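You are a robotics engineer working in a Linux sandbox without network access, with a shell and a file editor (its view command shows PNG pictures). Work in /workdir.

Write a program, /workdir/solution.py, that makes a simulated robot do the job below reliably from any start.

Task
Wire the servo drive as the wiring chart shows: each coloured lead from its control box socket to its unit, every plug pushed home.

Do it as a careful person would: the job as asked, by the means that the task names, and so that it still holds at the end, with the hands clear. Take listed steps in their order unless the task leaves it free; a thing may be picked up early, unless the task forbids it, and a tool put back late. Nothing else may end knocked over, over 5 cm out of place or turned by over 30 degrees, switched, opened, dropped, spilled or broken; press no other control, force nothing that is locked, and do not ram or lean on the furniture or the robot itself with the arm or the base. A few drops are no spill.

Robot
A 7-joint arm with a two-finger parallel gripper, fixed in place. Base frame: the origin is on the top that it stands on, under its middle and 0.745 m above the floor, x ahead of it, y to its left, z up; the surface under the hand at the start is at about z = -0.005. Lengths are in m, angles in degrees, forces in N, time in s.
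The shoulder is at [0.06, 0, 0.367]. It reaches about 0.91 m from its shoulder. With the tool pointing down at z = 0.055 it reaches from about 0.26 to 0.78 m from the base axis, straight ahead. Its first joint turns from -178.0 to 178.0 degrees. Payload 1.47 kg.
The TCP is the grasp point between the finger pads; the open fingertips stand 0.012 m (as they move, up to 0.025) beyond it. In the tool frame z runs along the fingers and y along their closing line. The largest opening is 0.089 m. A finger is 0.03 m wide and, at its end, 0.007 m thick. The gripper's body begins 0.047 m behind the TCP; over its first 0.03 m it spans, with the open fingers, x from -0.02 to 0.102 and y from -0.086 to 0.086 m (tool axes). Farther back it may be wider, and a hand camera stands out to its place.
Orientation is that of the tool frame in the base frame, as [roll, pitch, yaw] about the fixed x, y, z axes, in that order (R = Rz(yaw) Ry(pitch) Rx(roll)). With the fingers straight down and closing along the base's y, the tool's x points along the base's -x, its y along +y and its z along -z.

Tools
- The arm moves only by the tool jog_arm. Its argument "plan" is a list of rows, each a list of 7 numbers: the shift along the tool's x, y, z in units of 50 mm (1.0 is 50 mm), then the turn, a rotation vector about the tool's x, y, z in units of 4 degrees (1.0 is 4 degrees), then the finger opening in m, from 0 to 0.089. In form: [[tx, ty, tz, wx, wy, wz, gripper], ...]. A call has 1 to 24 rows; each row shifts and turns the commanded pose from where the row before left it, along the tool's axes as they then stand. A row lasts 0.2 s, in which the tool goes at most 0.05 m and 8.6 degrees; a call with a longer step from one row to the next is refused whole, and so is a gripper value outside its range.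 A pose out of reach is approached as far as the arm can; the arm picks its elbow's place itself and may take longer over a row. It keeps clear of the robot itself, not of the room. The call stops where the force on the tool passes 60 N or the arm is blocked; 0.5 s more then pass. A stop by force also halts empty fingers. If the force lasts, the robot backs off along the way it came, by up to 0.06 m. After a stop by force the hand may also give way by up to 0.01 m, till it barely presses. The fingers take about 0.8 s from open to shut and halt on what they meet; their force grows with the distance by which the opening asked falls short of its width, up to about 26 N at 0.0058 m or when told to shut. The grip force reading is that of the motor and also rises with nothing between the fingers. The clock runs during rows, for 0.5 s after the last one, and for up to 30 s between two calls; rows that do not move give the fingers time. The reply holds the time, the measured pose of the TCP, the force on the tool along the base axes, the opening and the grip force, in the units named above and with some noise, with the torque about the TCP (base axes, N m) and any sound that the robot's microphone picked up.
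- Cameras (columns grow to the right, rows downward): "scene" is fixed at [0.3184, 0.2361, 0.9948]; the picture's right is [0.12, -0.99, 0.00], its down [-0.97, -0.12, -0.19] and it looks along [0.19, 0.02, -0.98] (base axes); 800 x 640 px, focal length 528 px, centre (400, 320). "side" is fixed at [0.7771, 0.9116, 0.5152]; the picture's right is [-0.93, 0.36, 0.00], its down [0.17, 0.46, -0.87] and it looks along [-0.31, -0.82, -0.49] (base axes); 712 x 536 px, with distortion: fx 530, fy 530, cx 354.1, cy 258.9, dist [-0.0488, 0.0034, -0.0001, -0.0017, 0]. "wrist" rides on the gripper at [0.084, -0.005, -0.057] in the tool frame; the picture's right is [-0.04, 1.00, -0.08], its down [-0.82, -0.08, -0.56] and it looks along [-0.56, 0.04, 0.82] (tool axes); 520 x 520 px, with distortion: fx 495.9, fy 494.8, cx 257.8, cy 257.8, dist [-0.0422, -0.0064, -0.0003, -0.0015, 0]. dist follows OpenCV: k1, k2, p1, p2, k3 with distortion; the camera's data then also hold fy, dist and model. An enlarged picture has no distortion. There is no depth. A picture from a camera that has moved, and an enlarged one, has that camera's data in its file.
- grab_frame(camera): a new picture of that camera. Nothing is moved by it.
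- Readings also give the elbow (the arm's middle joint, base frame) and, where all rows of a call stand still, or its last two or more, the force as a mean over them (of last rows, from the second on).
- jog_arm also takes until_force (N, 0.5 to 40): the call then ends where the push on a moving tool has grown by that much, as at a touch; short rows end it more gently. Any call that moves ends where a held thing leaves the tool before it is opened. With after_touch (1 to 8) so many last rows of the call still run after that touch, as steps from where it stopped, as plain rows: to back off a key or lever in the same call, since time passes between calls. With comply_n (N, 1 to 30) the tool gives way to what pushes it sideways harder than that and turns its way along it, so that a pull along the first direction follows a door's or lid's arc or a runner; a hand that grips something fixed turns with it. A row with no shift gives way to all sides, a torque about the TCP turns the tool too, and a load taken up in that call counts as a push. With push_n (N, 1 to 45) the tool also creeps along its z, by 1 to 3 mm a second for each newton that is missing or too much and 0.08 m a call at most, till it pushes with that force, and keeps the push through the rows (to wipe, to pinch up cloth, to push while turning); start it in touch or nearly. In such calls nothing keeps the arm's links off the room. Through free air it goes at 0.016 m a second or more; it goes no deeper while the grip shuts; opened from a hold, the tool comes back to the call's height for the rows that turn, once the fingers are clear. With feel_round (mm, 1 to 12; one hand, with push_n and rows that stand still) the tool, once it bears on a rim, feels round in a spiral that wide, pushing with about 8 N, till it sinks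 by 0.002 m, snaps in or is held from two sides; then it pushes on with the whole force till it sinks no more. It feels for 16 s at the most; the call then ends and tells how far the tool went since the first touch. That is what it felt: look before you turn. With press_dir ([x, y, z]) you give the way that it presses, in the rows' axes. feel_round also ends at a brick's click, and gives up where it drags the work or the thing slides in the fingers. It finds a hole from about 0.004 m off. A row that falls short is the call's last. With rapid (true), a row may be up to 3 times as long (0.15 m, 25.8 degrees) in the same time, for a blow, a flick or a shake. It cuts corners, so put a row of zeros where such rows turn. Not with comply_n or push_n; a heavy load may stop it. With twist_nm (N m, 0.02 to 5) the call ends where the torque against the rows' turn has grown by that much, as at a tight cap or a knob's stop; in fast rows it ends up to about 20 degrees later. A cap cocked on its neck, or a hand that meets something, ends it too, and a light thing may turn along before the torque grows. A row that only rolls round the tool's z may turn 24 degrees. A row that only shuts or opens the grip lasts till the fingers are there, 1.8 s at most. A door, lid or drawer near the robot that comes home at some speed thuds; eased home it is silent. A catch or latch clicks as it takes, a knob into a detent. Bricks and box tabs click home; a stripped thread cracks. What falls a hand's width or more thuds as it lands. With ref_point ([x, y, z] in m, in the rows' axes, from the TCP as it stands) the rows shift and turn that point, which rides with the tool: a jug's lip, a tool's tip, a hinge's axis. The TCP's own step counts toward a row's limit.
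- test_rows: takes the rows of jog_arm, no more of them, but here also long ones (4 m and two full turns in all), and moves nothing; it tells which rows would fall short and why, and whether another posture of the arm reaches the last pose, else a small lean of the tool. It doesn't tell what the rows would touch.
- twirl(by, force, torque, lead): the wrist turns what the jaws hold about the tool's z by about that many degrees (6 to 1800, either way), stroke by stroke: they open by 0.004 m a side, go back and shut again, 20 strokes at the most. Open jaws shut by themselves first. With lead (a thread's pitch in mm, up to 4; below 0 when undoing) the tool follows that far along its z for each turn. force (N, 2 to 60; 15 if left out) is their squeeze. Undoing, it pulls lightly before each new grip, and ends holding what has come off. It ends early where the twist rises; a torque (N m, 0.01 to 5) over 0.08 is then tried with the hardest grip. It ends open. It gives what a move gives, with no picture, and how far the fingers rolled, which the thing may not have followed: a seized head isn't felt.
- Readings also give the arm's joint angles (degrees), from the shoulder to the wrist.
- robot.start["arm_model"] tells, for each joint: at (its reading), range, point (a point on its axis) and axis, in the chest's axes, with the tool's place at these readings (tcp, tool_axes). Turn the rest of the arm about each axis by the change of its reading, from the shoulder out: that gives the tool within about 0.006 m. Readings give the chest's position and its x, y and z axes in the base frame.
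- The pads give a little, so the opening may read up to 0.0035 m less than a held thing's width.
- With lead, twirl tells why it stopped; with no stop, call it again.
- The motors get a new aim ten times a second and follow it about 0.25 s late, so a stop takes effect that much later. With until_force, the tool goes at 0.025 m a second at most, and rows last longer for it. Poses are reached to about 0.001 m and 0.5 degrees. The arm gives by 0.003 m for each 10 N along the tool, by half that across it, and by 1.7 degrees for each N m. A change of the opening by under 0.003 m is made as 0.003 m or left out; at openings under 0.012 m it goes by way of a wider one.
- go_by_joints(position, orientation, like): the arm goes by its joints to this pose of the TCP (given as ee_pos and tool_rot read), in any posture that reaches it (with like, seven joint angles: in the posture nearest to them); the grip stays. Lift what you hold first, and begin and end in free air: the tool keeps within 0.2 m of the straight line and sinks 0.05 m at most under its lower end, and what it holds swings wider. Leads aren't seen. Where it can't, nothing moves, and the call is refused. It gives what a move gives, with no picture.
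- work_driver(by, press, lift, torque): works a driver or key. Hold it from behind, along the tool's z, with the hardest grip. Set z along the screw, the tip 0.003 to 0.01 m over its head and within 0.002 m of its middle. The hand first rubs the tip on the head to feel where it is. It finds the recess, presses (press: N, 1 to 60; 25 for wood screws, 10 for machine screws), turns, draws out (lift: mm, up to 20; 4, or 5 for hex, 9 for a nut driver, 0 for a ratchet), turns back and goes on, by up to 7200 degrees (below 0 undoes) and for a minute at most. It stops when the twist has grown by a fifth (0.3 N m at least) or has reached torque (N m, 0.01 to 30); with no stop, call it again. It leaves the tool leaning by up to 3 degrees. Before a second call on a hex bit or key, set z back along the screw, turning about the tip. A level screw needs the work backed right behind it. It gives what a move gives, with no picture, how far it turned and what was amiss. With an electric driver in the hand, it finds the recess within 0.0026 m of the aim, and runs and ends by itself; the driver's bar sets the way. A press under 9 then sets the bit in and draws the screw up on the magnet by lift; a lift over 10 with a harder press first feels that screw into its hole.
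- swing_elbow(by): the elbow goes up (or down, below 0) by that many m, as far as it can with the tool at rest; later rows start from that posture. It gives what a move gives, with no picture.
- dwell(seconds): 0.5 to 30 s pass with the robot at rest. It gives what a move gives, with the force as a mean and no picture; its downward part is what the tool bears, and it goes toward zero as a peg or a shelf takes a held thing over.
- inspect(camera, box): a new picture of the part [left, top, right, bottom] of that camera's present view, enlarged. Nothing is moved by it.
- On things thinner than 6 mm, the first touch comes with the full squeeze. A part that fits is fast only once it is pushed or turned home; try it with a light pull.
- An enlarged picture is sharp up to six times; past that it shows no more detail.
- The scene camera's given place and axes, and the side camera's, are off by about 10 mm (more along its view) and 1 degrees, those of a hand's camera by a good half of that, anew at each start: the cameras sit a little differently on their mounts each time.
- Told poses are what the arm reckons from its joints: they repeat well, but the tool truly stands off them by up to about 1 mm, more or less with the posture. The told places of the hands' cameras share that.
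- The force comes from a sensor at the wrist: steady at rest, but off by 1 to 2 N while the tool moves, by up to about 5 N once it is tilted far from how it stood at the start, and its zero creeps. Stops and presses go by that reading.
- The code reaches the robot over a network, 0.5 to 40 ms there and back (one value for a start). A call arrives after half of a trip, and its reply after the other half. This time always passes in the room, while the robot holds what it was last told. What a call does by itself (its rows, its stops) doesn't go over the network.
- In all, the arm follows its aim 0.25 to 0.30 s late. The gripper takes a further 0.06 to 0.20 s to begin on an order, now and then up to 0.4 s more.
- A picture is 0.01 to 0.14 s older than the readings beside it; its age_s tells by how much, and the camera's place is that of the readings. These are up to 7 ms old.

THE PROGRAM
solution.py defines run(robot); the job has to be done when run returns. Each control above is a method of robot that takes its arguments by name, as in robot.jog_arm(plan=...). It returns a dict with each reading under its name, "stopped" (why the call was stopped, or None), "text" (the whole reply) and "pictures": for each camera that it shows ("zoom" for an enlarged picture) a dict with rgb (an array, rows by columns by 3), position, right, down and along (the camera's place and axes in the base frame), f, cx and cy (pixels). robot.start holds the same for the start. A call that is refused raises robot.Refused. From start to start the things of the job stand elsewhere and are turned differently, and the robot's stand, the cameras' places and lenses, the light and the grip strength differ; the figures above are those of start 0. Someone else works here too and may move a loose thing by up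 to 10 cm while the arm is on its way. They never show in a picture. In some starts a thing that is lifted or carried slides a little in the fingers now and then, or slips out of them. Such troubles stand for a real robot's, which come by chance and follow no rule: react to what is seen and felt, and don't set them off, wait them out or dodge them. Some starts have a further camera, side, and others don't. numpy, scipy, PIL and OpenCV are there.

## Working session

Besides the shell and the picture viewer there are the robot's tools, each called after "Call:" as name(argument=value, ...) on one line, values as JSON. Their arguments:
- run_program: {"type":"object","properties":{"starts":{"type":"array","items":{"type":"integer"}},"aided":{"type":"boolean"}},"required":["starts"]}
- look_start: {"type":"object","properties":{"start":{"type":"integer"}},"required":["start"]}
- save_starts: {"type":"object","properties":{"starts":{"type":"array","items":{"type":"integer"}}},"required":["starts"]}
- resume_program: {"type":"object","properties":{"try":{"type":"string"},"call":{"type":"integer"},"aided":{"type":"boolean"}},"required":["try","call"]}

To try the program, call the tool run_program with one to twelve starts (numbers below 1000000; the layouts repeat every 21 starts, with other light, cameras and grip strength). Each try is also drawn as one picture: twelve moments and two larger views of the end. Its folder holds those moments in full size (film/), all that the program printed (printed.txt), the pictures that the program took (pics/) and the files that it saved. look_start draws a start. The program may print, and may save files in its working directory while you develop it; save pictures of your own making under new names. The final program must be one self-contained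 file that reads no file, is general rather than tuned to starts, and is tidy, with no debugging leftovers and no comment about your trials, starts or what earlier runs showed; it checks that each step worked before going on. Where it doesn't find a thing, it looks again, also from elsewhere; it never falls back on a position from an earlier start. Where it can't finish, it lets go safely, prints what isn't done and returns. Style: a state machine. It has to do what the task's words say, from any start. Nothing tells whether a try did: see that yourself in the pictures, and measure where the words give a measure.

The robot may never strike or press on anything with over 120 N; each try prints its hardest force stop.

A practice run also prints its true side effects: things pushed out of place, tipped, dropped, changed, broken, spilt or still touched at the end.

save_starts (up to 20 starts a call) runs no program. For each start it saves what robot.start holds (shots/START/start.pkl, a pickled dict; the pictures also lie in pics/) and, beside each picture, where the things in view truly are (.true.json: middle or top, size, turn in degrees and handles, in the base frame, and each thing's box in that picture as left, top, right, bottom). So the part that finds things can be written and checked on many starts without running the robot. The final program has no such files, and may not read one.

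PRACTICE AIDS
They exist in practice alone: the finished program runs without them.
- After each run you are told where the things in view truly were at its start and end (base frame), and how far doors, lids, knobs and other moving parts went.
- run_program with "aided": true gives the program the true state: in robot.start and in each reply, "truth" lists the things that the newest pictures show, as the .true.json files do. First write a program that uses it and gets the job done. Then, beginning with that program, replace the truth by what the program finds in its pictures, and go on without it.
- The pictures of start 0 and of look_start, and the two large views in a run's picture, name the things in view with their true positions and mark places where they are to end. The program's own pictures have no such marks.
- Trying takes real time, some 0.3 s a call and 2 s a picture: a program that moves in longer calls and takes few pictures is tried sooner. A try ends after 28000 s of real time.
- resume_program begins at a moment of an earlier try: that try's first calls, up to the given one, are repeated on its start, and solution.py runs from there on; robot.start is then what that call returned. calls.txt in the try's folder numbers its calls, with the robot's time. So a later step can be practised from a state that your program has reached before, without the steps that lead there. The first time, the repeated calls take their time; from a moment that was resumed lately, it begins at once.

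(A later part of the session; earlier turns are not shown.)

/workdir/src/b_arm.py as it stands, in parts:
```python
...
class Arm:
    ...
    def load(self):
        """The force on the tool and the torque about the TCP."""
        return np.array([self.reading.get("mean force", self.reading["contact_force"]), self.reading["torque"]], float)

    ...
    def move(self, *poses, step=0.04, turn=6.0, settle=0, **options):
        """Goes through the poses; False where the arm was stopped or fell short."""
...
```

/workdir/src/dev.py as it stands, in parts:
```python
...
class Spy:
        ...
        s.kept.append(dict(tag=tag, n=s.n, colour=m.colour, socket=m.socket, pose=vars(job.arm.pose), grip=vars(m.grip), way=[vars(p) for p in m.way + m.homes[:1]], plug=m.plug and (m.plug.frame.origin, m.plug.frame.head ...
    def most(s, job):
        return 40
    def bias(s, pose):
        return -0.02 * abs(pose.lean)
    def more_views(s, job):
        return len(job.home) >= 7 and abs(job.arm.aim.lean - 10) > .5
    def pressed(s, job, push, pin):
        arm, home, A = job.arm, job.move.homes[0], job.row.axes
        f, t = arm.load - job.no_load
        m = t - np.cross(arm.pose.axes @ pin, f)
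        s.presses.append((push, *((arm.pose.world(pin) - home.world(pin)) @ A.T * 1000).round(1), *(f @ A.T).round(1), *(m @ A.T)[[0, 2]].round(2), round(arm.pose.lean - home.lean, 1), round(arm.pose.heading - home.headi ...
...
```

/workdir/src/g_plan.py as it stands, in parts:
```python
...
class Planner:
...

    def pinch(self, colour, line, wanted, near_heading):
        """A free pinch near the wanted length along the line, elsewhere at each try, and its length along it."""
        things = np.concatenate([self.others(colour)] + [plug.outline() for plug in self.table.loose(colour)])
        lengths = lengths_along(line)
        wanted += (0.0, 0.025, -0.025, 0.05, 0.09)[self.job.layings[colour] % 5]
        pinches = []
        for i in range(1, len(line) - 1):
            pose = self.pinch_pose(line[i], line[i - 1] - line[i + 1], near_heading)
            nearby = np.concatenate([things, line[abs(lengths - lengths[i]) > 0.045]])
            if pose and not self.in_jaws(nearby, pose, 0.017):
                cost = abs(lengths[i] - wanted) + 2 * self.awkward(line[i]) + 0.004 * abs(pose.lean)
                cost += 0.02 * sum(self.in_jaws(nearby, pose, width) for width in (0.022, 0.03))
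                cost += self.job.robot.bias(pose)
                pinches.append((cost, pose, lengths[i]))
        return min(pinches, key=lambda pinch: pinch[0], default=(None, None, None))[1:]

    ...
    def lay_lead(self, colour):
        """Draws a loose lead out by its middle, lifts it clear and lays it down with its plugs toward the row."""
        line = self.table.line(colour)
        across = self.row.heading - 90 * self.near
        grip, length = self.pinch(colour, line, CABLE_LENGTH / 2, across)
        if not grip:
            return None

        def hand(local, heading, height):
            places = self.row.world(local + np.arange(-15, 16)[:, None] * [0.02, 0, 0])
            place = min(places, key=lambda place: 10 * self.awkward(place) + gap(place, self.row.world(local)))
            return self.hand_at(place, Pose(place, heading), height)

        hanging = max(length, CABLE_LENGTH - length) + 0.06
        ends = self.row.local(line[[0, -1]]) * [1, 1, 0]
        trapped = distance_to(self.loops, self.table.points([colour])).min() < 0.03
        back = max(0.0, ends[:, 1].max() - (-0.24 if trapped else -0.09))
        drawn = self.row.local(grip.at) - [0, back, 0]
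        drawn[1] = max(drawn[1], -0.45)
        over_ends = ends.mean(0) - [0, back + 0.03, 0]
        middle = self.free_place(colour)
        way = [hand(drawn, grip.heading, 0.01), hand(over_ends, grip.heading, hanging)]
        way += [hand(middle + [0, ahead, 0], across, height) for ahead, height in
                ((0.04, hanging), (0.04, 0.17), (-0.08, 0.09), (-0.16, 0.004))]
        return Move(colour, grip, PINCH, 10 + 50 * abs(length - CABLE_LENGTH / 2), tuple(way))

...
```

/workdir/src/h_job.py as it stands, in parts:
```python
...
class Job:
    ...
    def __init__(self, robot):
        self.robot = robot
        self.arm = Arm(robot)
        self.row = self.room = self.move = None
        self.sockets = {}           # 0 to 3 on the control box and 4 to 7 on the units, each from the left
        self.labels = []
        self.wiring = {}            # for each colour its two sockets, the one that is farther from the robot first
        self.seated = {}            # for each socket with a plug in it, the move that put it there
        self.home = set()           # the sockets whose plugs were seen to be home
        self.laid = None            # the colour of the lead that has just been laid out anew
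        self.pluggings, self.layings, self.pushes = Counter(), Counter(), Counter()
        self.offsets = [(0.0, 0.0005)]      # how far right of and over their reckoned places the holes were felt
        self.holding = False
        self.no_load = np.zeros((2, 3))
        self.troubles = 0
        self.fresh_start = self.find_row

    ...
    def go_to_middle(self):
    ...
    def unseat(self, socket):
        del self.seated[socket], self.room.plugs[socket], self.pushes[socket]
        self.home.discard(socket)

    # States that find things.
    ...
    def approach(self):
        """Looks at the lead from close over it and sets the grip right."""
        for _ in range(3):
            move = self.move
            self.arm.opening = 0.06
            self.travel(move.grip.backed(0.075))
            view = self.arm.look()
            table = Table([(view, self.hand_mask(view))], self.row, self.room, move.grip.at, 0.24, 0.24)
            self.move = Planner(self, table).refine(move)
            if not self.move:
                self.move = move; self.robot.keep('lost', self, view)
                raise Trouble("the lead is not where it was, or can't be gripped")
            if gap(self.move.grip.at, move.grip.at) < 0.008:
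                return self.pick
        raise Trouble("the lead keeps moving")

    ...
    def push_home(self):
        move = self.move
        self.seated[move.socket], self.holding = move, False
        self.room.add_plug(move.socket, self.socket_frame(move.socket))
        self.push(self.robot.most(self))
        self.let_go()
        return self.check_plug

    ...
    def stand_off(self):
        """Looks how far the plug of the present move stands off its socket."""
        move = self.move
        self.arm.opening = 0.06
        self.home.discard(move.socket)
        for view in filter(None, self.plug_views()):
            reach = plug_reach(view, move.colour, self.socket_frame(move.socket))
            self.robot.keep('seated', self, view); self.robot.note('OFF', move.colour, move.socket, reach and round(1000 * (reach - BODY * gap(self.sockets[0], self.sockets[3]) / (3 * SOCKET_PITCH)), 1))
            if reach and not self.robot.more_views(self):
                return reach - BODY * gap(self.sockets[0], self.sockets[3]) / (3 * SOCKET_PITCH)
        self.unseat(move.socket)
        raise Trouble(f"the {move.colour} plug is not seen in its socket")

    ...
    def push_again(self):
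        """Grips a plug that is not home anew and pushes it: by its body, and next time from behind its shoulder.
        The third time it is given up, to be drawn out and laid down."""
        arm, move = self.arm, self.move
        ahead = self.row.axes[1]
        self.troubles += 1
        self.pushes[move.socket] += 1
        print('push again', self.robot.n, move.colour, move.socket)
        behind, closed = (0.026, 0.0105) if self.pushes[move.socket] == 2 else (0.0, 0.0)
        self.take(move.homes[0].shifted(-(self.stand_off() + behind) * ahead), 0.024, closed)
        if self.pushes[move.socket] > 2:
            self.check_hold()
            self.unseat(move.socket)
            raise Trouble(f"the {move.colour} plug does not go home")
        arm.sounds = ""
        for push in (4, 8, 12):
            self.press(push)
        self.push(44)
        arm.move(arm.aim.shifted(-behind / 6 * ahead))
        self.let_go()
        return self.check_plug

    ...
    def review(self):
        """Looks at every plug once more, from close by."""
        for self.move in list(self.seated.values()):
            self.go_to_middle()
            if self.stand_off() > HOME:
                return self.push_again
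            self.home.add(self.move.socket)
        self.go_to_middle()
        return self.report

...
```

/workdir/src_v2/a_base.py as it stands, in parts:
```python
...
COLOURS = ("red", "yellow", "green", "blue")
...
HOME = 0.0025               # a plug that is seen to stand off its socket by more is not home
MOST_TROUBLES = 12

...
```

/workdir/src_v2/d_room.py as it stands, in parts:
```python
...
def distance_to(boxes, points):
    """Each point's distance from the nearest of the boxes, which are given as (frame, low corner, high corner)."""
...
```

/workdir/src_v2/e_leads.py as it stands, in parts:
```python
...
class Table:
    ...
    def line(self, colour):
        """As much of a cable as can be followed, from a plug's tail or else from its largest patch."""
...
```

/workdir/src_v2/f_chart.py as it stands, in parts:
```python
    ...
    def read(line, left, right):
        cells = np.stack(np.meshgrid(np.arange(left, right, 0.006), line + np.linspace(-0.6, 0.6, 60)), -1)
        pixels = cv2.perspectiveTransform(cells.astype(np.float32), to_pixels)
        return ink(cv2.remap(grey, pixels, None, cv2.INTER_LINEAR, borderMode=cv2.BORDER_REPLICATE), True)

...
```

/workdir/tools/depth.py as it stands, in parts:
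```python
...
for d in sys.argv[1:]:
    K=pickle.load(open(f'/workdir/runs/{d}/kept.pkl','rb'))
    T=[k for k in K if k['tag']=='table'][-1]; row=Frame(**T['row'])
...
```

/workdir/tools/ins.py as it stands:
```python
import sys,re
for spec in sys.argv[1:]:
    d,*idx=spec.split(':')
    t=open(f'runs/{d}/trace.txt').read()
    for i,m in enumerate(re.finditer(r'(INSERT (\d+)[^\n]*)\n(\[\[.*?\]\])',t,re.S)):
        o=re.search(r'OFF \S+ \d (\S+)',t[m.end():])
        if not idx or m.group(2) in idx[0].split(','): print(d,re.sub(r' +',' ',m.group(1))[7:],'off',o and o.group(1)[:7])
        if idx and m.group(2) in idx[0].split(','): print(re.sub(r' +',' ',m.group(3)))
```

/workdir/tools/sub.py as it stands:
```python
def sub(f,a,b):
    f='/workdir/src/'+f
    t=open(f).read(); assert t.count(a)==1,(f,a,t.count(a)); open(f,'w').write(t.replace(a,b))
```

View /tmp/m.png

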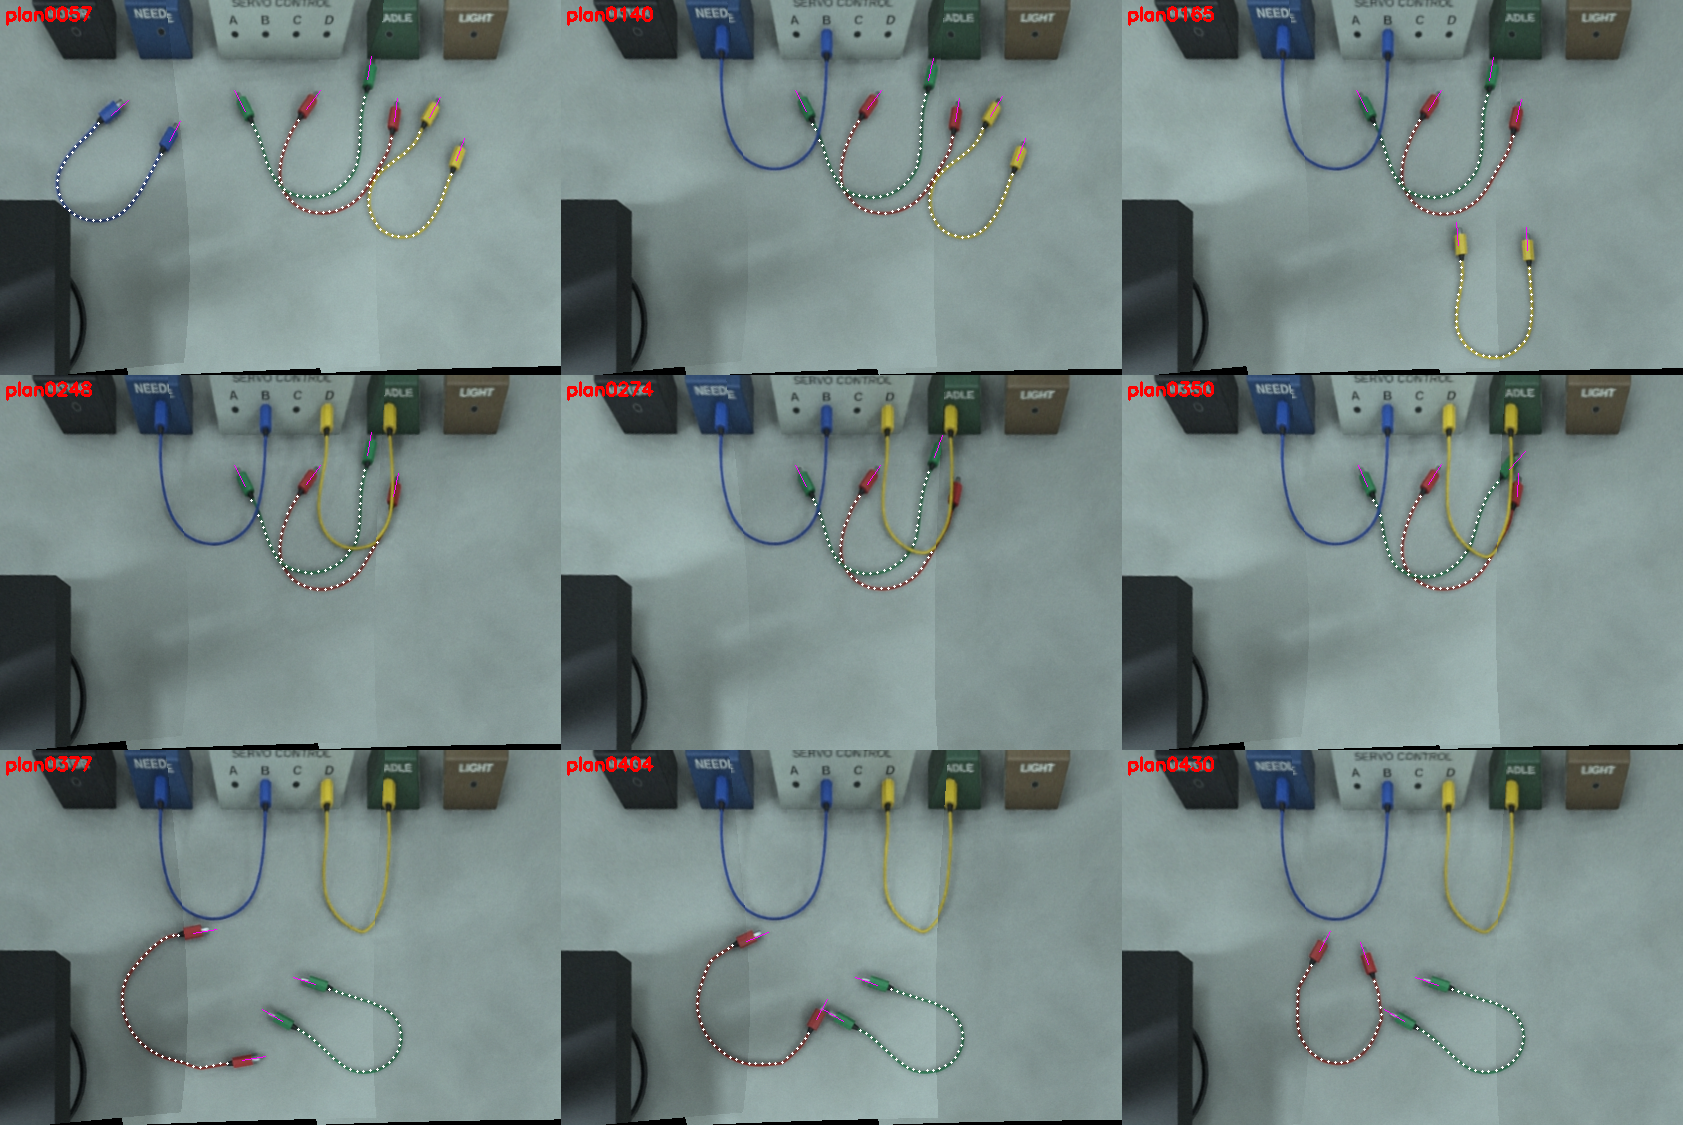

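View /tmp/m2.png

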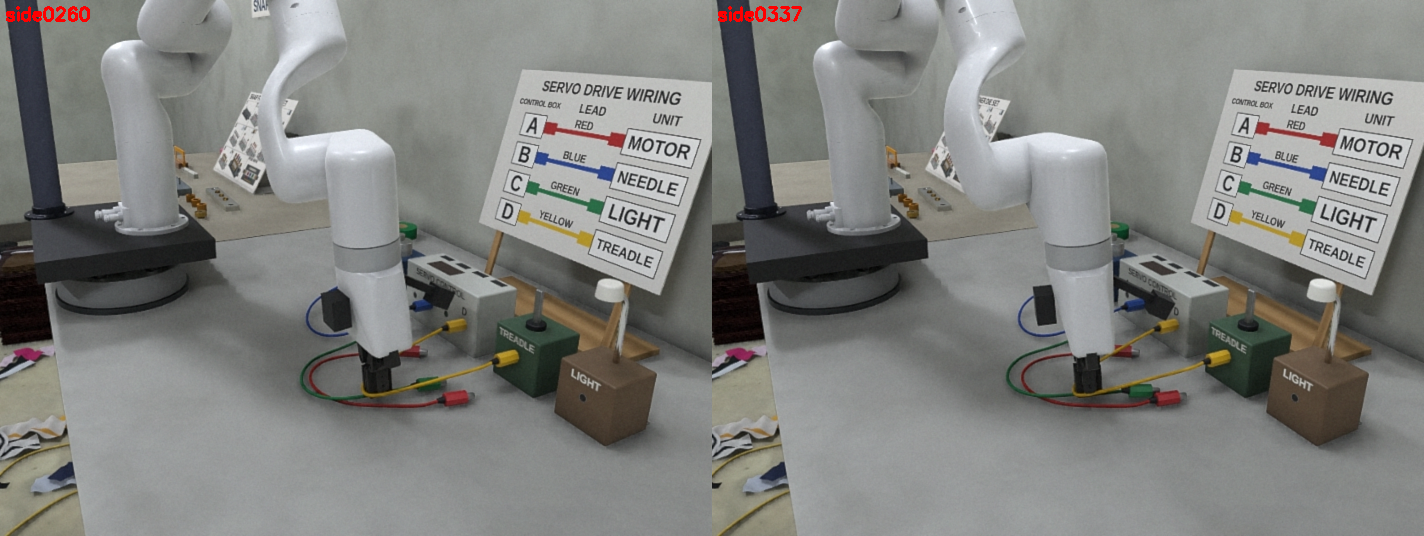

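```bash
cd /workdir && python - <<'E'
import pickle,glob
for d in sorted(glob.glob('/workdir/runs/017_*')):
    print(d,[(k['n'],k['colour'],k['grip']['lean'],k['width']) for k in pickle.load(open(d+'/kept.pkl','rb')) if k['tag']=='gripped' and k['plug'] is None])
exec(open('/workdir/tools/sub.py').read())
f='g_plan.py'
sub(f,'''    def pinch(self, colour, line, wanted, near_heading):
        """A free pinch near the wanted length along the line, elsewhere at each try, and its length along it."""''',
'''    def pinch(self, colour, line, wanted, near_heading, shunned=()):
        """A free pinch near the wanted length along the line, elsewhere at each try, and its length along it.
        It is outside the shunned boxes if it can be."""''')
sub(f,'''                cost += self.job.robot.bias(pose)
''','''                cost += 0.3 * (distance_to(shunned, line[i]) < 0.005)
''')
sub(f,'CABLE_LENGTH / 2, across)','CABLE_LENGTH / 2, across, self.loops)')
f='h_job.py'
sub(f,'''        self.home = set()           # the sockets whose plugs were seen to be home
''','''        self.home = {}              # for each socket whose plug is home, how far that was seen to stand off
''')
sub(f,'''        self.home.discard(socket)
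''','''        self.home.pop(socket, None)
''')
sub(f,'''        self.home.discard(move.socket)
''','')
sub(f,''' and not self.robot.more_views(self)''','')
sub(f,'''        move = self.move
        if self.stand_off() > HOME or not ("snap" in self.arm.sounds or self.pushes[move.socket]):
            return self.push_again
        self.home.add(move.socket)
''','''        move, off = self.move, self.stand_off()
        snapped = "snap" in self.arm.sounds and off < 2 * HOME
        if not snapped and (off > HOME or not self.pushes[move.socket]):
            return self.push_again
        self.home[move.socket] = off
''')
sub(f,'''        self.pushes[move.socket] += 1
''','''        self.pushes[move.socket] += 1
        self.home.pop(move.socket, None)
''')
sub(f,'''        """Looks at every plug once more, from close by."""
        for self.move in list(self.seated.values()):
            self.go_to_middle()
            if self.stand_off() > HOME:
                return self.push_again
            self.home.add(self.move.socket)
''','''        """Looks from close by whether every plug is still home."""
        for socket, self.move in list(self.seated.items()):
            self.go_to_middle()
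            if socket not in self.home or self.stand_off() > self.home[socket] + HOME:
                return self.push_again
''')
sub(f,'self.robot.most(self)','40')
t=open('/workdir/src/dev.py').read()
a=t.index('    def most('); b=t.index('    def pressed(')
open('/workdir/src/dev.py','w').write(t[:a]+t[b:])
sub('a_base.py','MOST_TROUBLES = 12','MOST_TROUBLES = 30')
E
tools/build.sh
```

```text
/workdir/runs/017_start12 [(139, 'blue', -8, 0.0024), (246, 'red', 0, 0.0028), (271, 'red', 0, 0.0032), (375, 'green', 0, 0.0032)]
/workdir/runs/017_start14 [(104, 'blue', 0, 0.0032), (163, 'yellow', 8, 0.002), (190, 'yellow', 0, 0.0032), (289, 'green', 0, 0.0032), (386, 'red', 0, 0.0036)]
/workdir/runs/017_start16 [(222, 'red', 0, 0.0029), (325, 'yellow', -8, 0.0032), (390, 'yellow', 0, 0.0036)]
/workdir/runs/017_start17 [(142, 'yellow', 0, 0.0029), (238, 'red', 0, 0.0032), (336, 'green', 0, 0.0032)]
/workdir/runs/017_start19 [(219, 'red', 0, 0.0036), (322, 'green', 0, 0.0028)]
/workdir/runs/017_start30 [(214, 'red', -8, 0.0029), (237, 'red', 8, 0.0029), (265, 'red', 0, 0.0036), (331, 'red', 0, 0.0036), (396, 'green', 0, 0.0036)]
/workdir/runs/017_start7 [(149, 'yellow', 0, 0.0029), (258, 'green', -8, 0.002), (282, 'green', -8, 0.002), (308, 'green', -8, 0.002), (335, 'green', -8, 0.002), (361, 'red', 0, 0.0035), (388, 'red', 8, 0.0033), (414, 'red', 8, 0.0033)]
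/workdir/runs/017_start9 [(249, 'red', -8, 0.0027), (275, 'red', 8, 0.002), (343, 'red', 0, 0.0032), (410, 'green', 0, 0.0032)]
```

Call:
run_program(starts=[21,23,25,27,34,36,39,20,28], aided=true)

```text
start 21: the program crashed; ended at 978 s after 512 calls; force stops 0; side effects: none; picture: runs/018_start21/film.png
truly, at the start (base frame, m): red lead middle [0.375, 0.219, -0.001]; red plug middle [0.485, 0.279, 0.003], turned -88.0 degrees; red plug middle [0.461, 0.111, 0.003], turned -116.0 degrees; blue lead middle [0.517, 0.464, -0.003]; blue plug middle [0.638, 0.49, 0.003], turned -114.0 degrees; blue plug middle [0.571, 0.336, 0.003], turned -133.0 degrees; green lead middle [0.442, 0.285, -0.003]; green plug middle [0.561, 0.288, 0.003], turned -119.0 degrees; green plug middle [0.504, 0.183, 0.003], turned -119.0 degrees; yellow lead middle [0.33, 0.096, -0.003]; yellow plug middle [0.462, 0.046, 0.003], turned -133.0 degrees; yellow plug middle [0.335, 0.001, 0.003], turned -110.0 degrees; wiring chart middle [0.738, -0.015, 0.192], turned -135.0 degrees
truly, at the end (base frame, m): red lead middle [0.62, 0.304, 0.022]; red plug middle [0.759, 0.332, 0.037], turned -128.0 degrees; red plug middle [0.62, 0.159, 0.037], turned -129.0 degrees; blue lead middle [0.564, 0.248, 0.015]; blue plug middle [0.687, 0.243, 0.037], turned -129.0 degrees; blue plug middle [0.594, 0.127, 0.037], turned -129.0 degrees; green lead middle [0.423, 0.041, 0.025]; green plug middle [0.568, 0.094, 0.037], turned -128.0 degrees; green plug middle [0.402, -0.112, 0.038], turned -129.0 degrees; yellow lead middle [0.431, 0.085, 0.015]; yellow plug middle [0.542, 0.062, 0.037], turned -129.0 degrees; yellow plug middle [0.474, -0.022, 0.038], turned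 -128.0 degrees; wiring chart middle [0.738, -0.015, 0.192], turned -135.0 degrees
cal [-2.1  5.9 -4.5  0.2 -2.1 -4.9] 42 [ -62.6  -20.8   20.9   62.6 -285.1 -170.1  170.2  285.3]
Traceback (most recent call last):
  File "solution.py", line 1506, in run
    try: _run(robot)
         ~~~~^^^^^^^
  File "solution.py", line 1449, in run
    Job(robot).run()
    ~~~~~~~~~~~~~~^^
  File "solution.py", line 1027, in run
    state = state()
  File "solution.py", line 1444, in report
    undone = [colour for colour in COLOURS if colour not in self.wiring or set(self.wiring[colour]) - self.home]
                                                                           ~~~~~~~~~~~~~~~~~~~~~~~~~^~~~~~~~~~~
TypeError: unsupported operand type(s) for -: 'set' and 'dict'

start 23: the program crashed; ended at 944 s after 503 calls; force stops 0; side effects: none; picture: runs/018_start23/film.png
truly, at the start (base frame, m): red lead middle [0.109, -0.508, 0.0]; red plug middle [0.21, -0.411, 0.004], turned -61.0 degrees; red plug middle [0.209, -0.582, 0.004], turned -97.0 degrees; blue lead middle [0.211, -0.15, -0.001]; blue plug middle [0.346, -0.12, 0.004], turned -117.0 degrees; blue plug middle [0.265, -0.248, 0.004], turned -91.0 degrees; green lead middle [0.188, -0.408, -0.001]; green plug middle [0.304, -0.386, 0.004], turned -106.0 degrees; green plug middle [0.275, -0.432, 0.004], turned -70.0 degrees; yellow lead middle [0.047, -0.637, -0.001]; yellow plug middle [0.164, -0.61, 0.004], turned -102.0 degrees; yellow plug middle [0.13, -0.72, 0.004], turned -120.0 degrees; wiring chart middle [0.549, -0.45, 0.212], turned -95.0 degrees
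truly, at the end (base frame, m): red lead middle [0.249, -0.277, 0.025]; red plug middle [0.349, -0.177, 0.041], turned -96.0 degrees; red plug middle [0.331, -0.396, 0.041], turned -96.0 degrees; blue lead middle [0.234, -0.353, 0.017]; blue plug middle [0.34, -0.291, 0.04], turned -95.0 degrees; blue plug middle [0.328, -0.439, 0.041], turned -95.0 degrees; green lead middle [0.232, -0.607, 0.03]; green plug middle [0.324, -0.483, 0.04], turned -95.0 degrees; green plug middle [0.302, -0.745, 0.041], turned -95.0 degrees; yellow lead middle [0.215, -0.576, 0.019]; yellow plug middle [0.32, -0.526, 0.041], turned -96.0 degrees; yellow plug middle [0.312, -0.631, 0.04], turned -95.0 degrees; wiring chart middle [0.549, -0.45, 0.212], turned -95.0 degrees
cal [-2.2  3.  -4.4  1.4  5.8  1.7] 42 [ -65.2  -21.7   21.7   65.2 -285.2 -170.3  170.1  284.9]
Traceback (most recent call last):
  File "solution.py", line 1506, in run
    try: _run(robot)
         ~~~~^^^^^^^
  File "solution.py", line 1449, in run
    Job(robot).run()
    ~~~~~~~~~~~~~~^^
  File "solution.py", line 1027, in run
    state = state()
  File "solution.py", line 1444, in report
    undone = [colour for colour in COLOURS if colour not in self.wiring or set(self.wiring[colour]) - self.home]
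                                                                           ~~~~~~~~~~~~~~~~~~~~~~~~~^~~~~~~~~~~
TypeError: unsupported operand type(s) for -: 'set' and 'dict'

start 25: the program crashed; ended at 965 s after 499 calls; force stops 0; side effects: none; picture: runs/018_start25/film.png
truly, at the start (base frame, m): red lead middle [0.315, 0.063, -0.005]; red plug middle [0.427, 0.106, -0.001], turned -99.0 degrees; red plug middle [0.406, -0.014, 0.0], turned -99.0 degrees; blue lead middle [0.504, 0.397, -0.006]; blue plug middle [0.602, 0.319, -0.001], turned -157.0 degrees; blue plug middle [0.521, 0.315, -0.001], turned -112.0 degrees; green lead middle [0.487, 0.181, -0.006]; green plug middle [0.611, 0.217, -0.001], turned -99.0 degrees; green plug middle [0.564, 0.123, -0.001], turned -76.0 degrees; yellow lead middle [0.287, -0.006, -0.005]; yellow plug middle [0.388, -0.07, -0.001], turned -152.0 degrees; yellow plug middle [0.282, -0.125, -0.001], turned -153.0 degrees
truly, at the end (base frame, m): red lead middle [0.585, 0.212, 0.017]; red plug middle [0.726, 0.233, 0.033], turned -133.0 degrees; red plug middle [0.575, 0.069, 0.034], turned -133.0 degrees; blue lead middle [0.528, 0.165, 0.011]; blue plug middle [0.648, 0.149, 0.033], turned -133.0 degrees; blue plug middle [0.547, 0.039, 0.033], turned -133.0 degrees; green lead middle [0.37, -0.034, 0.022]; green plug middle [0.519, 0.009, 0.033], turned -132.0 degrees; green plug middle [0.339, -0.185, 0.034], turned -133.0 degrees; yellow lead middle [0.379, 0.007, 0.012]; yellow plug middle [0.491, -0.021, 0.033], turned -133.0 degrees; yellow plug middle [0.417, -0.1, 0.033], turned -133.0 degrees; wiring chart middle [0.703, -0.075, 0.202], turned -135.0 degrees
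cal [ 3.8  1.9  5.7  6.9 -6.1 -8.2] 42 [ -61.7  -20.6   20.6   61.7 -285.  -170.1  169.6  284.8]
Traceback (most recent call last):
  File "solution.py", line 1506, in run
    try: _run(robot)
         ~~~~^^^^^^^
  File "solution.py", line 1449, in run
    Job(robot).run()
    ~~~~~~~~~~~~~~^^
  File "solution.py", line 1027, in run
    state = state()
  File "solution.py", line 1444, in report
    undone = [colour for colour in COLOURS if colour not in self.wiring or set(self.wiring[colour]) - self.home]
                                                                           ~~~~~~~~~~~~~~~~~~~~~~~~~^~~~~~~~~~~
TypeError: unsupported operand type(s) for -: 'set' and 'dict'

start 27: the program crashed; ended at 812 s after 432 calls; force stops 0; side effects: none; picture: runs/018_start27/film.png
truly, at the start (base frame, m): red lead middle [0.486, -0.396, -0.004]; red plug middle [0.507, -0.29, 0.0], turned -43.0 degrees; red plug middle [0.593, -0.338, 0.0], turned -36.0 degrees; blue lead middle [0.347, -0.091, -0.005]; blue plug middle [0.4, 0.01, 0.0], turned -74.0 degrees; blue plug middle [0.473, -0.096, 0.0], turned -50.0 degrees; green lead middle [0.558, -0.24, -0.001]; green plug middle [0.534, -0.207, 0.0], turned -76.0 degrees; green plug middle [0.599, -0.225, 0.0], turned -27.0 degrees; yellow lead middle [0.558, -0.448, -0.005]; yellow plug middle [0.533, -0.317, 0.0], turned -22.0 degrees; yellow plug middle [0.68, -0.401, 0.0], turned -34.0 degrees; wiring chart middle [0.657, 0.047, 0.184], turned -45.0 degrees
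truly, at the end (base frame, m): red lead middle [0.371, -0.076, 0.018]; red plug middle [0.367, 0.066, 0.035], turned -49.0 degrees; red plug middle [0.513, -0.1, 0.035], turned -49.0 degrees; blue lead middle [0.416, -0.14, 0.012]; blue plug middle [0.443, -0.02, 0.035], turned -49.0 degrees; blue plug middle [0.541, -0.132, 0.035], turned -49.0 degrees; green lead middle [0.602, -0.309, 0.024]; green plug middle [0.744, -0.361, 0.035], turned -49.0 degrees; green plug middle [0.569, -0.163, 0.035], turned -49.0 degrees; yellow lead middle [0.556, -0.304, 0.013]; yellow plug middle [0.597, -0.195, 0.035], turned -48.0 degrees; yellow plug middle [0.668, -0.275, 0.035], turned -49.0 degrees; wiring chart middle [0.657, 0.047, 0.184], turned -45.0 degrees
cal [ -1.9   7.7   5.9  -2.1   0.9 -13.9] 44 [ -63.6  -21.2   21.2   63.7 -284.9 -169.7  169.8  285. ]
Traceback (most recent call last):
  File "solution.py", line 1506, in run
    try: _run(robot)
         ~~~~^^^^^^^
  File "solution.py", line 1449, in run
    Job(robot).run()
    ~~~~~~~~~~~~~~^^
  File "solution.py", line 1027, in run
    state = state()
  File "solution.py", line 1444, in report
    undone = [colour for colour in COLOURS if colour not in self.wiring or set(self.wiring[colour]) - self.home]
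                                                                           ~~~~~~~~~~~~~~~~~~~~~~~~~^~~~~~~~~~~
TypeError: unsupported operand type(s) for -: 'set' and 'dict'

start 34: the program crashed; ended at 953 s after 511 calls; force stops 0; side effects: none; picture: runs/018_start34/film.png
truly, at the start (base frame, m): red lead middle [0.178, -0.448, -0.003]; red plug middle [0.239, -0.358, 0.003], turned -52.0 degrees; red plug middle [0.305, -0.451, 0.003], turned -71.0 degrees; blue lead middle [0.157, -0.173, -0.002]; blue plug middle [0.262, -0.106, 0.003], turned -95.0 degrees; blue plug middle [0.251, -0.275, 0.003], turned -111.0 degrees; green lead middle [0.222, -0.284, -0.003]; green plug middle [0.313, -0.186, 0.003], turned -45.0 degrees; green plug middle [0.313, -0.297, 0.003], turned -48.0 degrees; yellow lead middle [0.139, -0.553, -0.003]; yellow plug middle [0.236, -0.501, 0.003], turned -89.0 degrees; yellow plug middle [0.248, -0.574, 0.003], turned -82.0 degrees; wiring chart middle [0.592, -0.45, 0.195], turned -88.0 degrees
truly, at the end (base frame, m): red lead middle [0.307, -0.218, 0.022]; red plug middle [0.4, -0.112, 0.038], turned -91.0 degrees; red plug middle [0.396, -0.333, 0.038], turned -92.0 degrees; blue lead middle [0.297, -0.299, 0.016]; blue plug middle [0.398, -0.228, 0.038], turned -91.0 degrees; blue plug middle [0.395, -0.376, 0.038], turned -91.0 degrees; green lead middle [0.311, -0.55, 0.025]; green plug middle [0.394, -0.419, 0.038], turned -91.0 degrees; green plug middle [0.389, -0.682, 0.038], turned -92.0 degrees; yellow lead middle [0.293, -0.525, 0.015]; yellow plug middle [0.394, -0.462, 0.038], turned -91.0 degrees; yellow plug middle [0.392, -0.567, 0.038], turned -91.0 degrees; wiring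 chart middle [0.592, -0.45, 0.195], turned -88.0 degrees
cal [ -2.4   0.5 -13.    2.1   9.1  -0.1] 44 [ -64.   -21.4   21.3   64.  -284.8 -170.1  170.1  284.8]
Traceback (most recent call last):
  File "solution.py", line 1506, in run
    try: _run(robot)
         ~~~~^^^^^^^
  File "solution.py", line 1449, in run
    Job(robot).run()
    ~~~~~~~~~~~~~~^^
  File "solution.py", line 1027, in run
    state = state()
  File "solution.py", line 1444, in report
    undone = [colour for colour in COLOURS if colour not in self.wiring or set(self.wiring[colour]) - self.home]
                                                                           ~~~~~~~~~~~~~~~~~~~~~~~~~^~~~~~~~~~~
TypeError: unsupported operand type(s) for -: 'set' and 'dict'

start 36: the program crashed; ended at 958 s after 491 calls; force stops 0; side effects: none; picture: runs/018_start36/film.png
truly, at the start (base frame, m): red lead middle [0.148, -0.55, 0.002]; red plug middle [0.201, -0.475, 0.008], turned -80.0 degrees; red plug middle [0.285, -0.59, 0.008], turned -118.0 degrees; blue lead middle [0.136, -0.291, 0.003]; blue plug middle [0.248, -0.189, 0.008], turned -70.0 degrees; blue plug middle [0.215, -0.368, 0.008], turned -67.0 degrees; green lead middle [0.22, -0.365, 0.002]; green plug middle [0.343, -0.351, 0.008], turned -117.0 degrees; green plug middle [0.289, -0.458, 0.008], turned -117.0 degrees; yellow lead middle [0.243, -0.606, 0.003]; yellow plug middle [0.311, -0.703, 0.008], turned -177.0 degrees; yellow plug middle [0.191, -0.714, 0.008], turned -173.0 degrees; wiring chart middle [0.525, -0.426, 0.198], turned -104.0 degrees
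truly, at the end (base frame, m): red lead middle [0.261, -0.302, 0.025]; red plug middle [0.361, -0.199, 0.042], turned -95.0 degrees; red plug middle [0.341, -0.421, 0.042], turned -95.0 degrees; blue lead middle [0.246, -0.372, 0.02]; blue plug middle [0.351, -0.313, 0.042], turned -96.0 degrees; blue plug middle [0.338, -0.462, 0.042], turned -95.0 degrees; green lead middle [0.243, -0.631, 0.031]; green plug middle [0.334, -0.504, 0.042], turned -95.0 degrees; green plug middle [0.311, -0.767, 0.042], turned -95.0 degrees; yellow lead middle [0.225, -0.591, 0.02]; yellow plug middle [0.33, -0.545, 0.042], turned -96.0 degrees; yellow plug middle [0.321, -0.652, 0.042], turned -95.0 degrees; wiring chart middle [0.525, -0.426, 0.198], turned -104.0 degrees
cal [-0.4  4.  15.6 -8.9  7.1  0.2] 44 [ -62.3  -20.8   20.8   62.3 -285.  -169.9  170.2  285.3]
Traceback (most recent call last):
  File "solution.py", line 1506, in run
    try: _run(robot)
         ~~~~^^^^^^^
  File "solution.py", line 1449, in run
    Job(robot).run()
    ~~~~~~~~~~~~~~^^
  File "solution.py", line 1027, in run
    state = state()
  File "solution.py", line 1444, in report
    undone = [colour for colour in COLOURS if colour not in self.wiring or set(self.wiring[colour]) - self.home]
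                                                                           ~~~~~~~~~~~~~~~~~~~~~~~~~^~~~~~~~~~~
TypeError: unsupported operand type(s) for -: 'set' and 'dict'

start 39: the program crashed; ended at 1713 s after 965 calls; force stops 0; side effects: none; picture: runs/018_start39/film.png
truly, at the start (base frame, m): red lead middle [0.263, -0.278, -0.001]; red plug middle [0.39, -0.292, 0.002], turned -123.0 degrees; red plug middle [0.306, -0.37, 0.002], turned -127.0 degrees; blue lead middle [0.224, -0.071, -0.004]; blue plug middle [0.313, 0.006, 0.002], turned -68.0 degrees; blue plug middle [0.333, -0.089, 0.002], turned -89.0 degrees; green lead middle [0.261, -0.266, -0.002]; green plug middle [0.343, -0.17, 0.002], turned -66.0 degrees; green plug middle [0.38, -0.319, 0.002], turned -90.0 degrees; yellow lead middle [0.164, -0.514, -0.004]; yellow plug middle [0.29, -0.448, 0.002], turned -83.0 degrees; yellow plug middle [0.233, -0.601, 0.002], turned -125.0 degrees; wiring chart middle [0.623, -0.464, 0.203], turned -92.0 degrees
truly, at the end (base frame, m): red lead middle [0.314, -0.2, 0.025]; red plug middle [0.404, -0.084, 0.037], turned -90.0 degrees; red plug middle [0.402, -0.305, 0.037], turned -91.0 degrees; blue lead middle [0.305, -0.269, 0.019]; blue plug middle [0.402, -0.348, 0.037], turned 89.0 degrees; blue plug middle [0.403, -0.199, 0.037], turned 90.0 degrees; green lead middle [0.319, -0.52, 0.034]; green plug middle [0.398, -0.653, 0.037], turned 88.0 degrees; green plug middle [0.401, -0.39, 0.036], turned 90.0 degrees; yellow lead middle [0.303, -0.502, 0.015]; yellow plug middle [0.401, -0.432, 0.037], turned -90.0 degrees; yellow plug middle [0.399, -0.539, 0.037], turned -91.0 degrees; wiring chart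 middle [0.623, -0.464, 0.203], turned -92.0 degrees
cal [ 0.8 -3.6  1.1  9.4 -4.7  3.2] 42 [ -63.2  -21.1   21.    63.2 -284.4 -169.7  170.2  285.4]
not in 221 green 2 0.0067; not in 233 green 2 0.0068; not in 245 green 2 0.0065; not in 257 green 2 0.007; not in 268 green 2 0.0069; not in 278 green 2 0.0068; not in 290 green 2 0.0071; not in 302 green 2 0.0068; not in 312 green 2 0.0069; not in 321 green 2 0.0066; no snap 341 green 2
349 check_plug: the green plug is not seen in its socket
not in 409 green 2 0.0078; not in 418 green 2 0.0079; not in 427 green 2 0.0075; not in 439 green 2 0.0079; not in 449 green 2 0.0079; not in 458 green 2 0.0079; not in 470 green 2 0.0075; not in 481 green 2 0.008; not in 490 green 2 0.0078; not in 502 green 2 0.0077; no snap 521 green 2
529 check_plug: the green plug is not seen in its socket
not in 586 green 2 0.0083; not in 597 green 2 0.0085; not in 608 green 2 0.008; not in 620 green 2 0.0086; not in 631 green 2 0.0083; not in 642 green 2 0.0081; not in 654 green 2 0.0081; not in 666 green 2 0.0085; not in 677 green 2 0.0082; not in 689 green 2 0.0084; no snap 708 green 2
push again 712 green 2
Traceback (most recent call last):
  File "solution.py", line 1506, in run
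    try: _run(robot)
         ~~~~^^^^^^^
  File "solution.py", line 1449, in run
    Job(robot).run()
    ~~~~~~~~~~~~~~^^
  File "solution.py", line 1027, in run
    state = state()
  File "solution.py", line 1444, in report
    undone = [colour for colour in COLOURS if colour not in self.wiring or set(self.wiring[colour]) - self.home]
                                                                           ~~~~~~~~~~~~~~~~~~~~~~~~~^~~~~~~~~~~
TypeError: unsupported operand type(s) for -: 'set' and 'dict'

start 20: the program crashed; ended at 1084 s after 537 calls; force stops 0; side effects: none; picture: runs/018_start20/film.png
truly, at the start (base frame, m): red lead middle [0.546, 0.142, -0.005]; red plug middle [0.505, 0.253, 0.0], turned -11.0 degrees; red plug middle [0.597, 0.231, 0.0], turned 20.0 degrees; blue lead middle [0.181, 0.195, -0.006]; blue plug middle [0.207, 0.306, 0.0], turned -35.0 degrees; blue plug middle [0.222, 0.276, 0.0], turned -2.0 degrees; green lead middle [0.349, 0.223, -0.006]; green plug middle [0.243, 0.301, 0.0], turned 32.0 degrees; green plug middle [0.434, 0.332, 0.0], turned -47.0 degrees; yellow lead middle [0.61, 0.211, -0.006]; yellow plug middle [0.595, 0.331, 0.0], turned -23.0 degrees; yellow plug middle [0.706, 0.285, 0.0], turned -23.0 degrees; wiring chart middle [0.338, 0.52, 0.199], turned 8.0 degrees
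truly, at the end (base frame, m): red lead middle [0.294, 0.24, 0.02]; red plug middle [0.182, 0.326, 0.036], turned 2.0 degrees; red plug middle [0.402, 0.338, 0.036], turned 3.0 degrees; blue lead middle [0.375, 0.238, 0.018]; blue plug middle [0.445, 0.34, 0.036], turned -177.0 degrees; blue plug middle [0.298, 0.332, 0.036], turned -177.0 degrees; green lead middle [0.626, 0.273, 0.016]; green plug middle [0.489, 0.343, 0.036], turned 3.0 degrees; green plug middle [0.752, 0.357, 0.036], turned 3.0 degrees; yellow lead middle [0.591, 0.245, 0.015]; yellow plug middle [0.533, 0.345, 0.037], turned 3.0 degrees; yellow plug middle [0.637, 0.351, 0.036], turned 3.0 degrees; wiring chart middle [0.338, 0.52, 0.199], turned 8.0 degrees
cal [-4.2 -1.8  9.6  4.6 -3.1 -5.6] 44 [ -65.6  -21.9   21.9   65.6 -284.9 -169.6  170.   285.1]
Traceback (most recent call last):
  File "solution.py", line 1506, in run
    try: _run(robot)
         ~~~~^^^^^^^
  File "solution.py", line 1449, in run
    Job(robot).run()
    ~~~~~~~~~~~~~~^^
  File "solution.py", line 1027, in run
    state = state()
  File "solution.py", line 1444, in report
    undone = [colour for colour in COLOURS if colour not in self.wiring or set(self.wiring[colour]) - self.home]
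                                                                           ~~~~~~~~~~~~~~~~~~~~~~~~~^~~~~~~~~~~
TypeError: unsupported operand type(s) for -: 'set' and 'dict'

start 28: the program crashed; ended at 1000 s after 504 calls; force stops 0; side effects: none; picture: runs/018_start28/film.png
truly, at the start (base frame, m): red lead middle [0.22, -0.475, -0.007]; red plug middle [0.324, -0.444, -0.002], turned -122.0 degrees; red plug middle [0.305, -0.576, -0.002], turned -101.0 degrees; blue lead middle [0.209, -0.134, -0.007]; blue plug middle [0.311, -0.152, -0.002], turned -138.0 degrees; blue plug middle [0.273, -0.238, -0.002], turned -121.0 degrees; green lead middle [0.243, -0.461, -0.006]; green plug middle [0.319, -0.353, -0.002], turned -63.0 degrees; green plug middle [0.361, -0.544, -0.002], turned -105.0 degrees; yellow lead middle [0.195, -0.592, -0.007]; yellow plug middle [0.312, -0.629, -0.002], turned -121.0 degrees; yellow plug middle [0.248, -0.67, -0.002], turned -108.0 degrees
truly, at the end (base frame, m): red lead middle [0.292, -0.228, 0.016]; red plug middle [0.381, -0.119, 0.033], turned -90.0 degrees; red plug middle [0.383, -0.341, 0.033], turned -90.0 degrees; blue lead middle [0.284, -0.307, 0.011]; blue plug middle [0.382, -0.234, 0.033], turned -90.0 degrees; blue plug middle [0.383, -0.383, 0.033], turned -90.0 degrees; green lead middle [0.304, -0.557, 0.021]; green plug middle [0.383, -0.424, 0.032], turned -90.0 degrees; green plug middle [0.385, -0.688, 0.033], turned -90.0 degrees; yellow lead middle [0.283, -0.516, 0.011]; yellow plug middle [0.384, -0.466, 0.033], turned -90.0 degrees; yellow plug middle [0.384, -0.573, 0.033], turned -90.0 degrees; wiring chart middle [0.601, -0.442, 0.182], turned -91.0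 degrees
cal [ 3.5  5.6  5.9 -1.3 -5.8  4.9] 44 [ -62.5  -20.8   20.8   62.5 -284.8 -170.   169.9  285. ]
Traceback (most recent call last):
  File "solution.py", line 1506, in run
    try: _run(robot)
         ~~~~^^^^^^^
  File "solution.py", line 1449, in run
    Job(robot).run()
    ~~~~~~~~~~~~~~^^
  File "solution.py", line 1027, in run
    state = state()
  File "solution.py", line 1444, in report
    undone = [colour for colour in COLOURS if colour not in self.wiring or set(self.wiring[colour]) - self.home]
                                                                           ~~~~~~~~~~~~~~~~~~~~~~~~~^~~~~~~~~~~
TypeError: unsupported operand type(s) for -: 'set' and 'dict'
```

```bash
cd /workdir && python - <<'E'
exec(open('/workdir/tools/sub.py').read())
sub('h_job.py','''        undone = [colour for colour in COLOURS if colour not in self.wiring or set(self.wiring[colour]) - self.home]
''','''        done = [colour for colour, sockets in self.wiring.items() if all(socket in self.home for socket in sockets)]
        undone = [colour for colour in COLOURS if colour not in done]
''')
E
python tools/ins.py 018_start39; R=runs/018_start39; ls $R/*.png | xargs -n1 basename | tr '\n' ' '; python - <<'E'
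import pickle
K=pickle.load(open('/workdir/runs/018_start39/kept.pkl','rb'))
print([(k['n'],k['tag'],k['colour'],k['socket'],k['width']) for k in K if 'picture' in k and 150<k['n']<760])
E
python tools/ins.py 018_start39:341 | head -24;  python tools/ins.py 018_start39:341 | tail -14
```

```text
018_start39 84 yellow 6 roll -25 first [ 0.4 -9.2 -0.1] end [-0.2 0.4 0.3 -1.2 -0.2] max 18.7 snap off -0.5
018_start39 122 yellow 3 roll 0 first [ 0.2 -8.2 -0.4] end [ 0.2 0.8 -0.1 0. -0.4] max 19.3 snap off 0.5
018_start39 186 green 7 roll -25 first [ 0.2 -9.3 0.5] end [-0.2 0.5 0.1 -1.5 0. ] max 19.2 snap off -0.9
018_start39 341 green 2 roll 0 first [ 0.3 -6.8 -0.6] end [-0. -2.7 -7.7 2.5 -0.7] max 38.3  off None
018_start39 521 green 2 roll 0 first [-0.7 -7.8 -0.6] end [ 0.2 -4.2 -6. 4.7 -1.5] max 40.3  off None
018_start39 708 green 2 roll 0 first [ 0. -8.2 -0.4] end [ 0.4 -1. -6. -4.1 -1.2] max 36.8  off 6.5
018_start39 729 green 2 roll 0 first [ 0.2 -6.4 0. ] end [ 0.3 -1.3 -0. -2.8 -0.1] max 24.0 snap off 0.5
018_start39 797 blue 1 roll 0 first [-0.4 -9.6 -0.9] end [ 0.1 0.7 -0.2 -0.5 -0.2] max 29.2 snap off -0.1
018_start39 838 blue 5 roll 25 first [ 0.1 -9.5 -0.3] end [-0.2 0.1 -0.2 -1.1 -0.4] max 25.9 snap off -0.1
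018_start39 900 red 0 roll 0 first [ 0.1 -9.9 -0.3] end [ 0.3 -0.1 0.2 -0.2 -0.2] max 22.3 snap off -0.9
018_start39 936 red 4 roll 25 first [-0. -8.6 -0.2] end [-0.2 0.5 0.3 -2.1 0.1] max 23.2 snap off -1.5
film.png plan0045.png plan0055.png plan0095.png plan0133.png plan0157.png plan0197.png plan0359.png plan0383.png plan0538.png plan0562.png plan0741.png plan0767.png plan0808.png plan0850.png plan0876.png plan0911.png side0349.png side0529.png [(165, 'gripped', 'green', 7, 0.016), (170, 'carried', 'green', 7, 0.016), (190, 'seated', 'green', 7, 0.0601), (207, 'gripped', 'green', 2, 0.016), (212, 'carried', 'green', 2, 0.016), (345, 'seated', 'green', 2, 0.0601), (347, 'seated', 'green', 2, 0.0601), (349, 'seated', 'green', 2, 0.0601), (369, 'gripped', 'green', None, 0.0027), (393, 'gripped', 'green', 2, 0.016), (398, 'carried', 'green', 2, 0.016), (525, 'seated', 'green', 2, 0.0597), (527, 'seated', 'green', 2, 0.0597), (529, 'seated', 'green', 2, 0.0597), (548, 'gripped', 'green', None, 0.0027), (572, 'gripped', 'green', 2, 0.016), (577, 'carried', 'green', 2, 0.016), (712, 'seated', 'green', 2, 0.0597), (714, 'seated', 'green', 2, 0.0597), (734, 'seated', 'green', 2, 0.0601), (751, 'gripped', 'blue', None, 0.0031)]
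018_start39 341 green 2 roll 0 first [ 0.3 -6.8 -0.6] end [-0. -2.7 -7.7 2.5 -0.7] max 38.3  off None
[[ 6. 0.3 -6.8 -0.6 -1. -4.7 1. 0.01 -0.01 -0.2 -0.3 16. ]
 [ 9. 0.3 -6.7 -0.7 -0.6 -6.9 0.1 0.05 0.01 0.1 -0.6 16. ]
 [ 12. 0.3 -6.8 -0.8 -2.1 -11. 2.2 0.07 -0.02 -0.1 -0.7 16. ]
 [ 14. 0.6 -6.4 -0.8 -1.1 -11.3 1.7 0.05 0.01 0.5 -1. 16. ]
 [ 14. 0.5 -6.4 -0.9 -2. -13.4 2.9 0.05 -0.02 0.5 -1. 16. ]
 [ 6. -0.1 -6.9 2.6 -1. -4.7 1.1 0. -0.01 -0.1 -0.2 16. ]
 [ 9. 0. -6.8 2.6 -0.7 -7.1 0.5 0.05 -0. -0.3 -0.4 16. ]
 [ 12. 0.2 -6.8 2.5 -1.7 -10.8 1.8 0.08 -0. -0.2 -0.7 16. ]
 [ 14. 0.2 -7. 2.4 -0.6 -11.1 0.7 0.03 -0.01 0.5 -0.6 16. ]
 [ 14. 0.3 -7. 2.2 -1.3 -13.4 1.9 0.01 -0.04 0.3 -0.8 16. ]
 [ 6. 0.6 -6.6 -2.4 -0.9 -4.3 0.5 0.05 -0.02 0.2 -0.3 16. ]
 [ 9. 0.6 -6.6 -2.4 -0.7 -6.9 0.6 0.09 -0.02 0.1 -0.5 16. ]
 [ 12. 0.7 -6.5 -2.4 -1.7 -10.5 2.1 0.08 -0.02 0.7 -0.5 16. ]
 [ 14. 0.7 -6.5 -2.6 -1.5 -11.4 2.1 0.08 -0.02 0.8 -0.9 16. ]
 [ 14. 0.6 -6.3 -2.8 -0.6 -13.6 1.4 0.1 -0.04 1.5 -1.5 16. ]
 [ 6. 2.4 -6.9 1.8 -1. -4.8 1.3 0.03 -0. 0. -0.2 16. ]
 [ 9. 2.4 -6.9 1.8 -0. -7. 0.2 0.04 -0. -0.1 0.1 16. ]
 [ 12. 2.5 -6.9 1.8 -0.5 -9.7 0.9 0.03 -0.01 0.1 -0.3 16. ]
 [ 14. 2.5 -6.9 1.8 -2.7 -13.2 3.1 0.05 -0.01 0. -0.3 16. ]
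 [ 14. 2.5 -6.9 1.8 -0.9 -12.8 0.5 0.03 -0.01 0.5 -0.2 16. ]
 [ 6. -1.9 -6.8 1.5 -0.9 -4.6 1.3 0.05 -0.01 -0.2 0.2 16. ]
 [ 9. -2.3 -7.2 1.6 -0.5 -6.8 0.2 0.03 -0.01 0.1 0. 16. ]
 [ 12. -2.3 -7.2 1.7 -1.8 -11. 2.5 0.13 -0.01 0. -0.1 16. ]
 [ 6. 0.1 -6.1 -3.4 0.1 -3.8 -0.5 0.01 -0.01 0.1 0. 16. ]
 [ 9. 0. -6.1 -3.3 -0.3 -6.9 0.6 0.01 0.02 0. -0.1 16. ]
 [ 12. 0.1 -6.1 -4.4 -0.8 -10.2 0.6 0.07 -0.02 -0.2 -0.2 16. ]
 [ 14. 0.2 -5.5 -5.7 -0.7 -11.6 -1.1 0.11 0.02 0. -0.5 16. ]
 [ 16. 0.2 -5.3 -5.8 -1. -14.1 -0.2 0.12 0.01 0.6 -0.4 16. ]
 [ 20. 0.4 -5.1 -6. -2.4 -18.3 2. 0.18 -0.02 1.4 -0.4 16. ]
 [ 24. -0.1 -2. -7.3 0.3 -16.8 -2. -0.01 -0.02 2.4 -0.5 16. ]
 [ 28. -0.1 -2. -7.3 -2.4 -24.3 1.6 0.13 0.01 2.2 -0.6 16. ]
 [ 32. -0. -1.9 -7.3 -3.1 -28.6 3.3 -0.05 0.05 2.6 -1.1 16. ]
 [ 36. -0. -2. -7.4 -2.8 -33. 2.9 0.15 -0.03 2.3 -0.9 16. ]
 [ 40. 0. -2. -7.3 -3.7 -37.2 4.6 -0.03 0.05 2.8 -1.2 16. ]
 [ 40. -0. -1.9 -7.4 -2.7 -38.3 1.4 0.13 0. 2.6 -1.2 16. ]
 [ 2. 0.2 -2.6 -7.7 -0.1 -2.7 0.8 -0.01 0.01 2.5 -1.2 16. ]
 [ 0. -0. -2.7 -7.7 0.6 -1. 0.2 0.01 0. 2.5 -0.7 16. ]]
```

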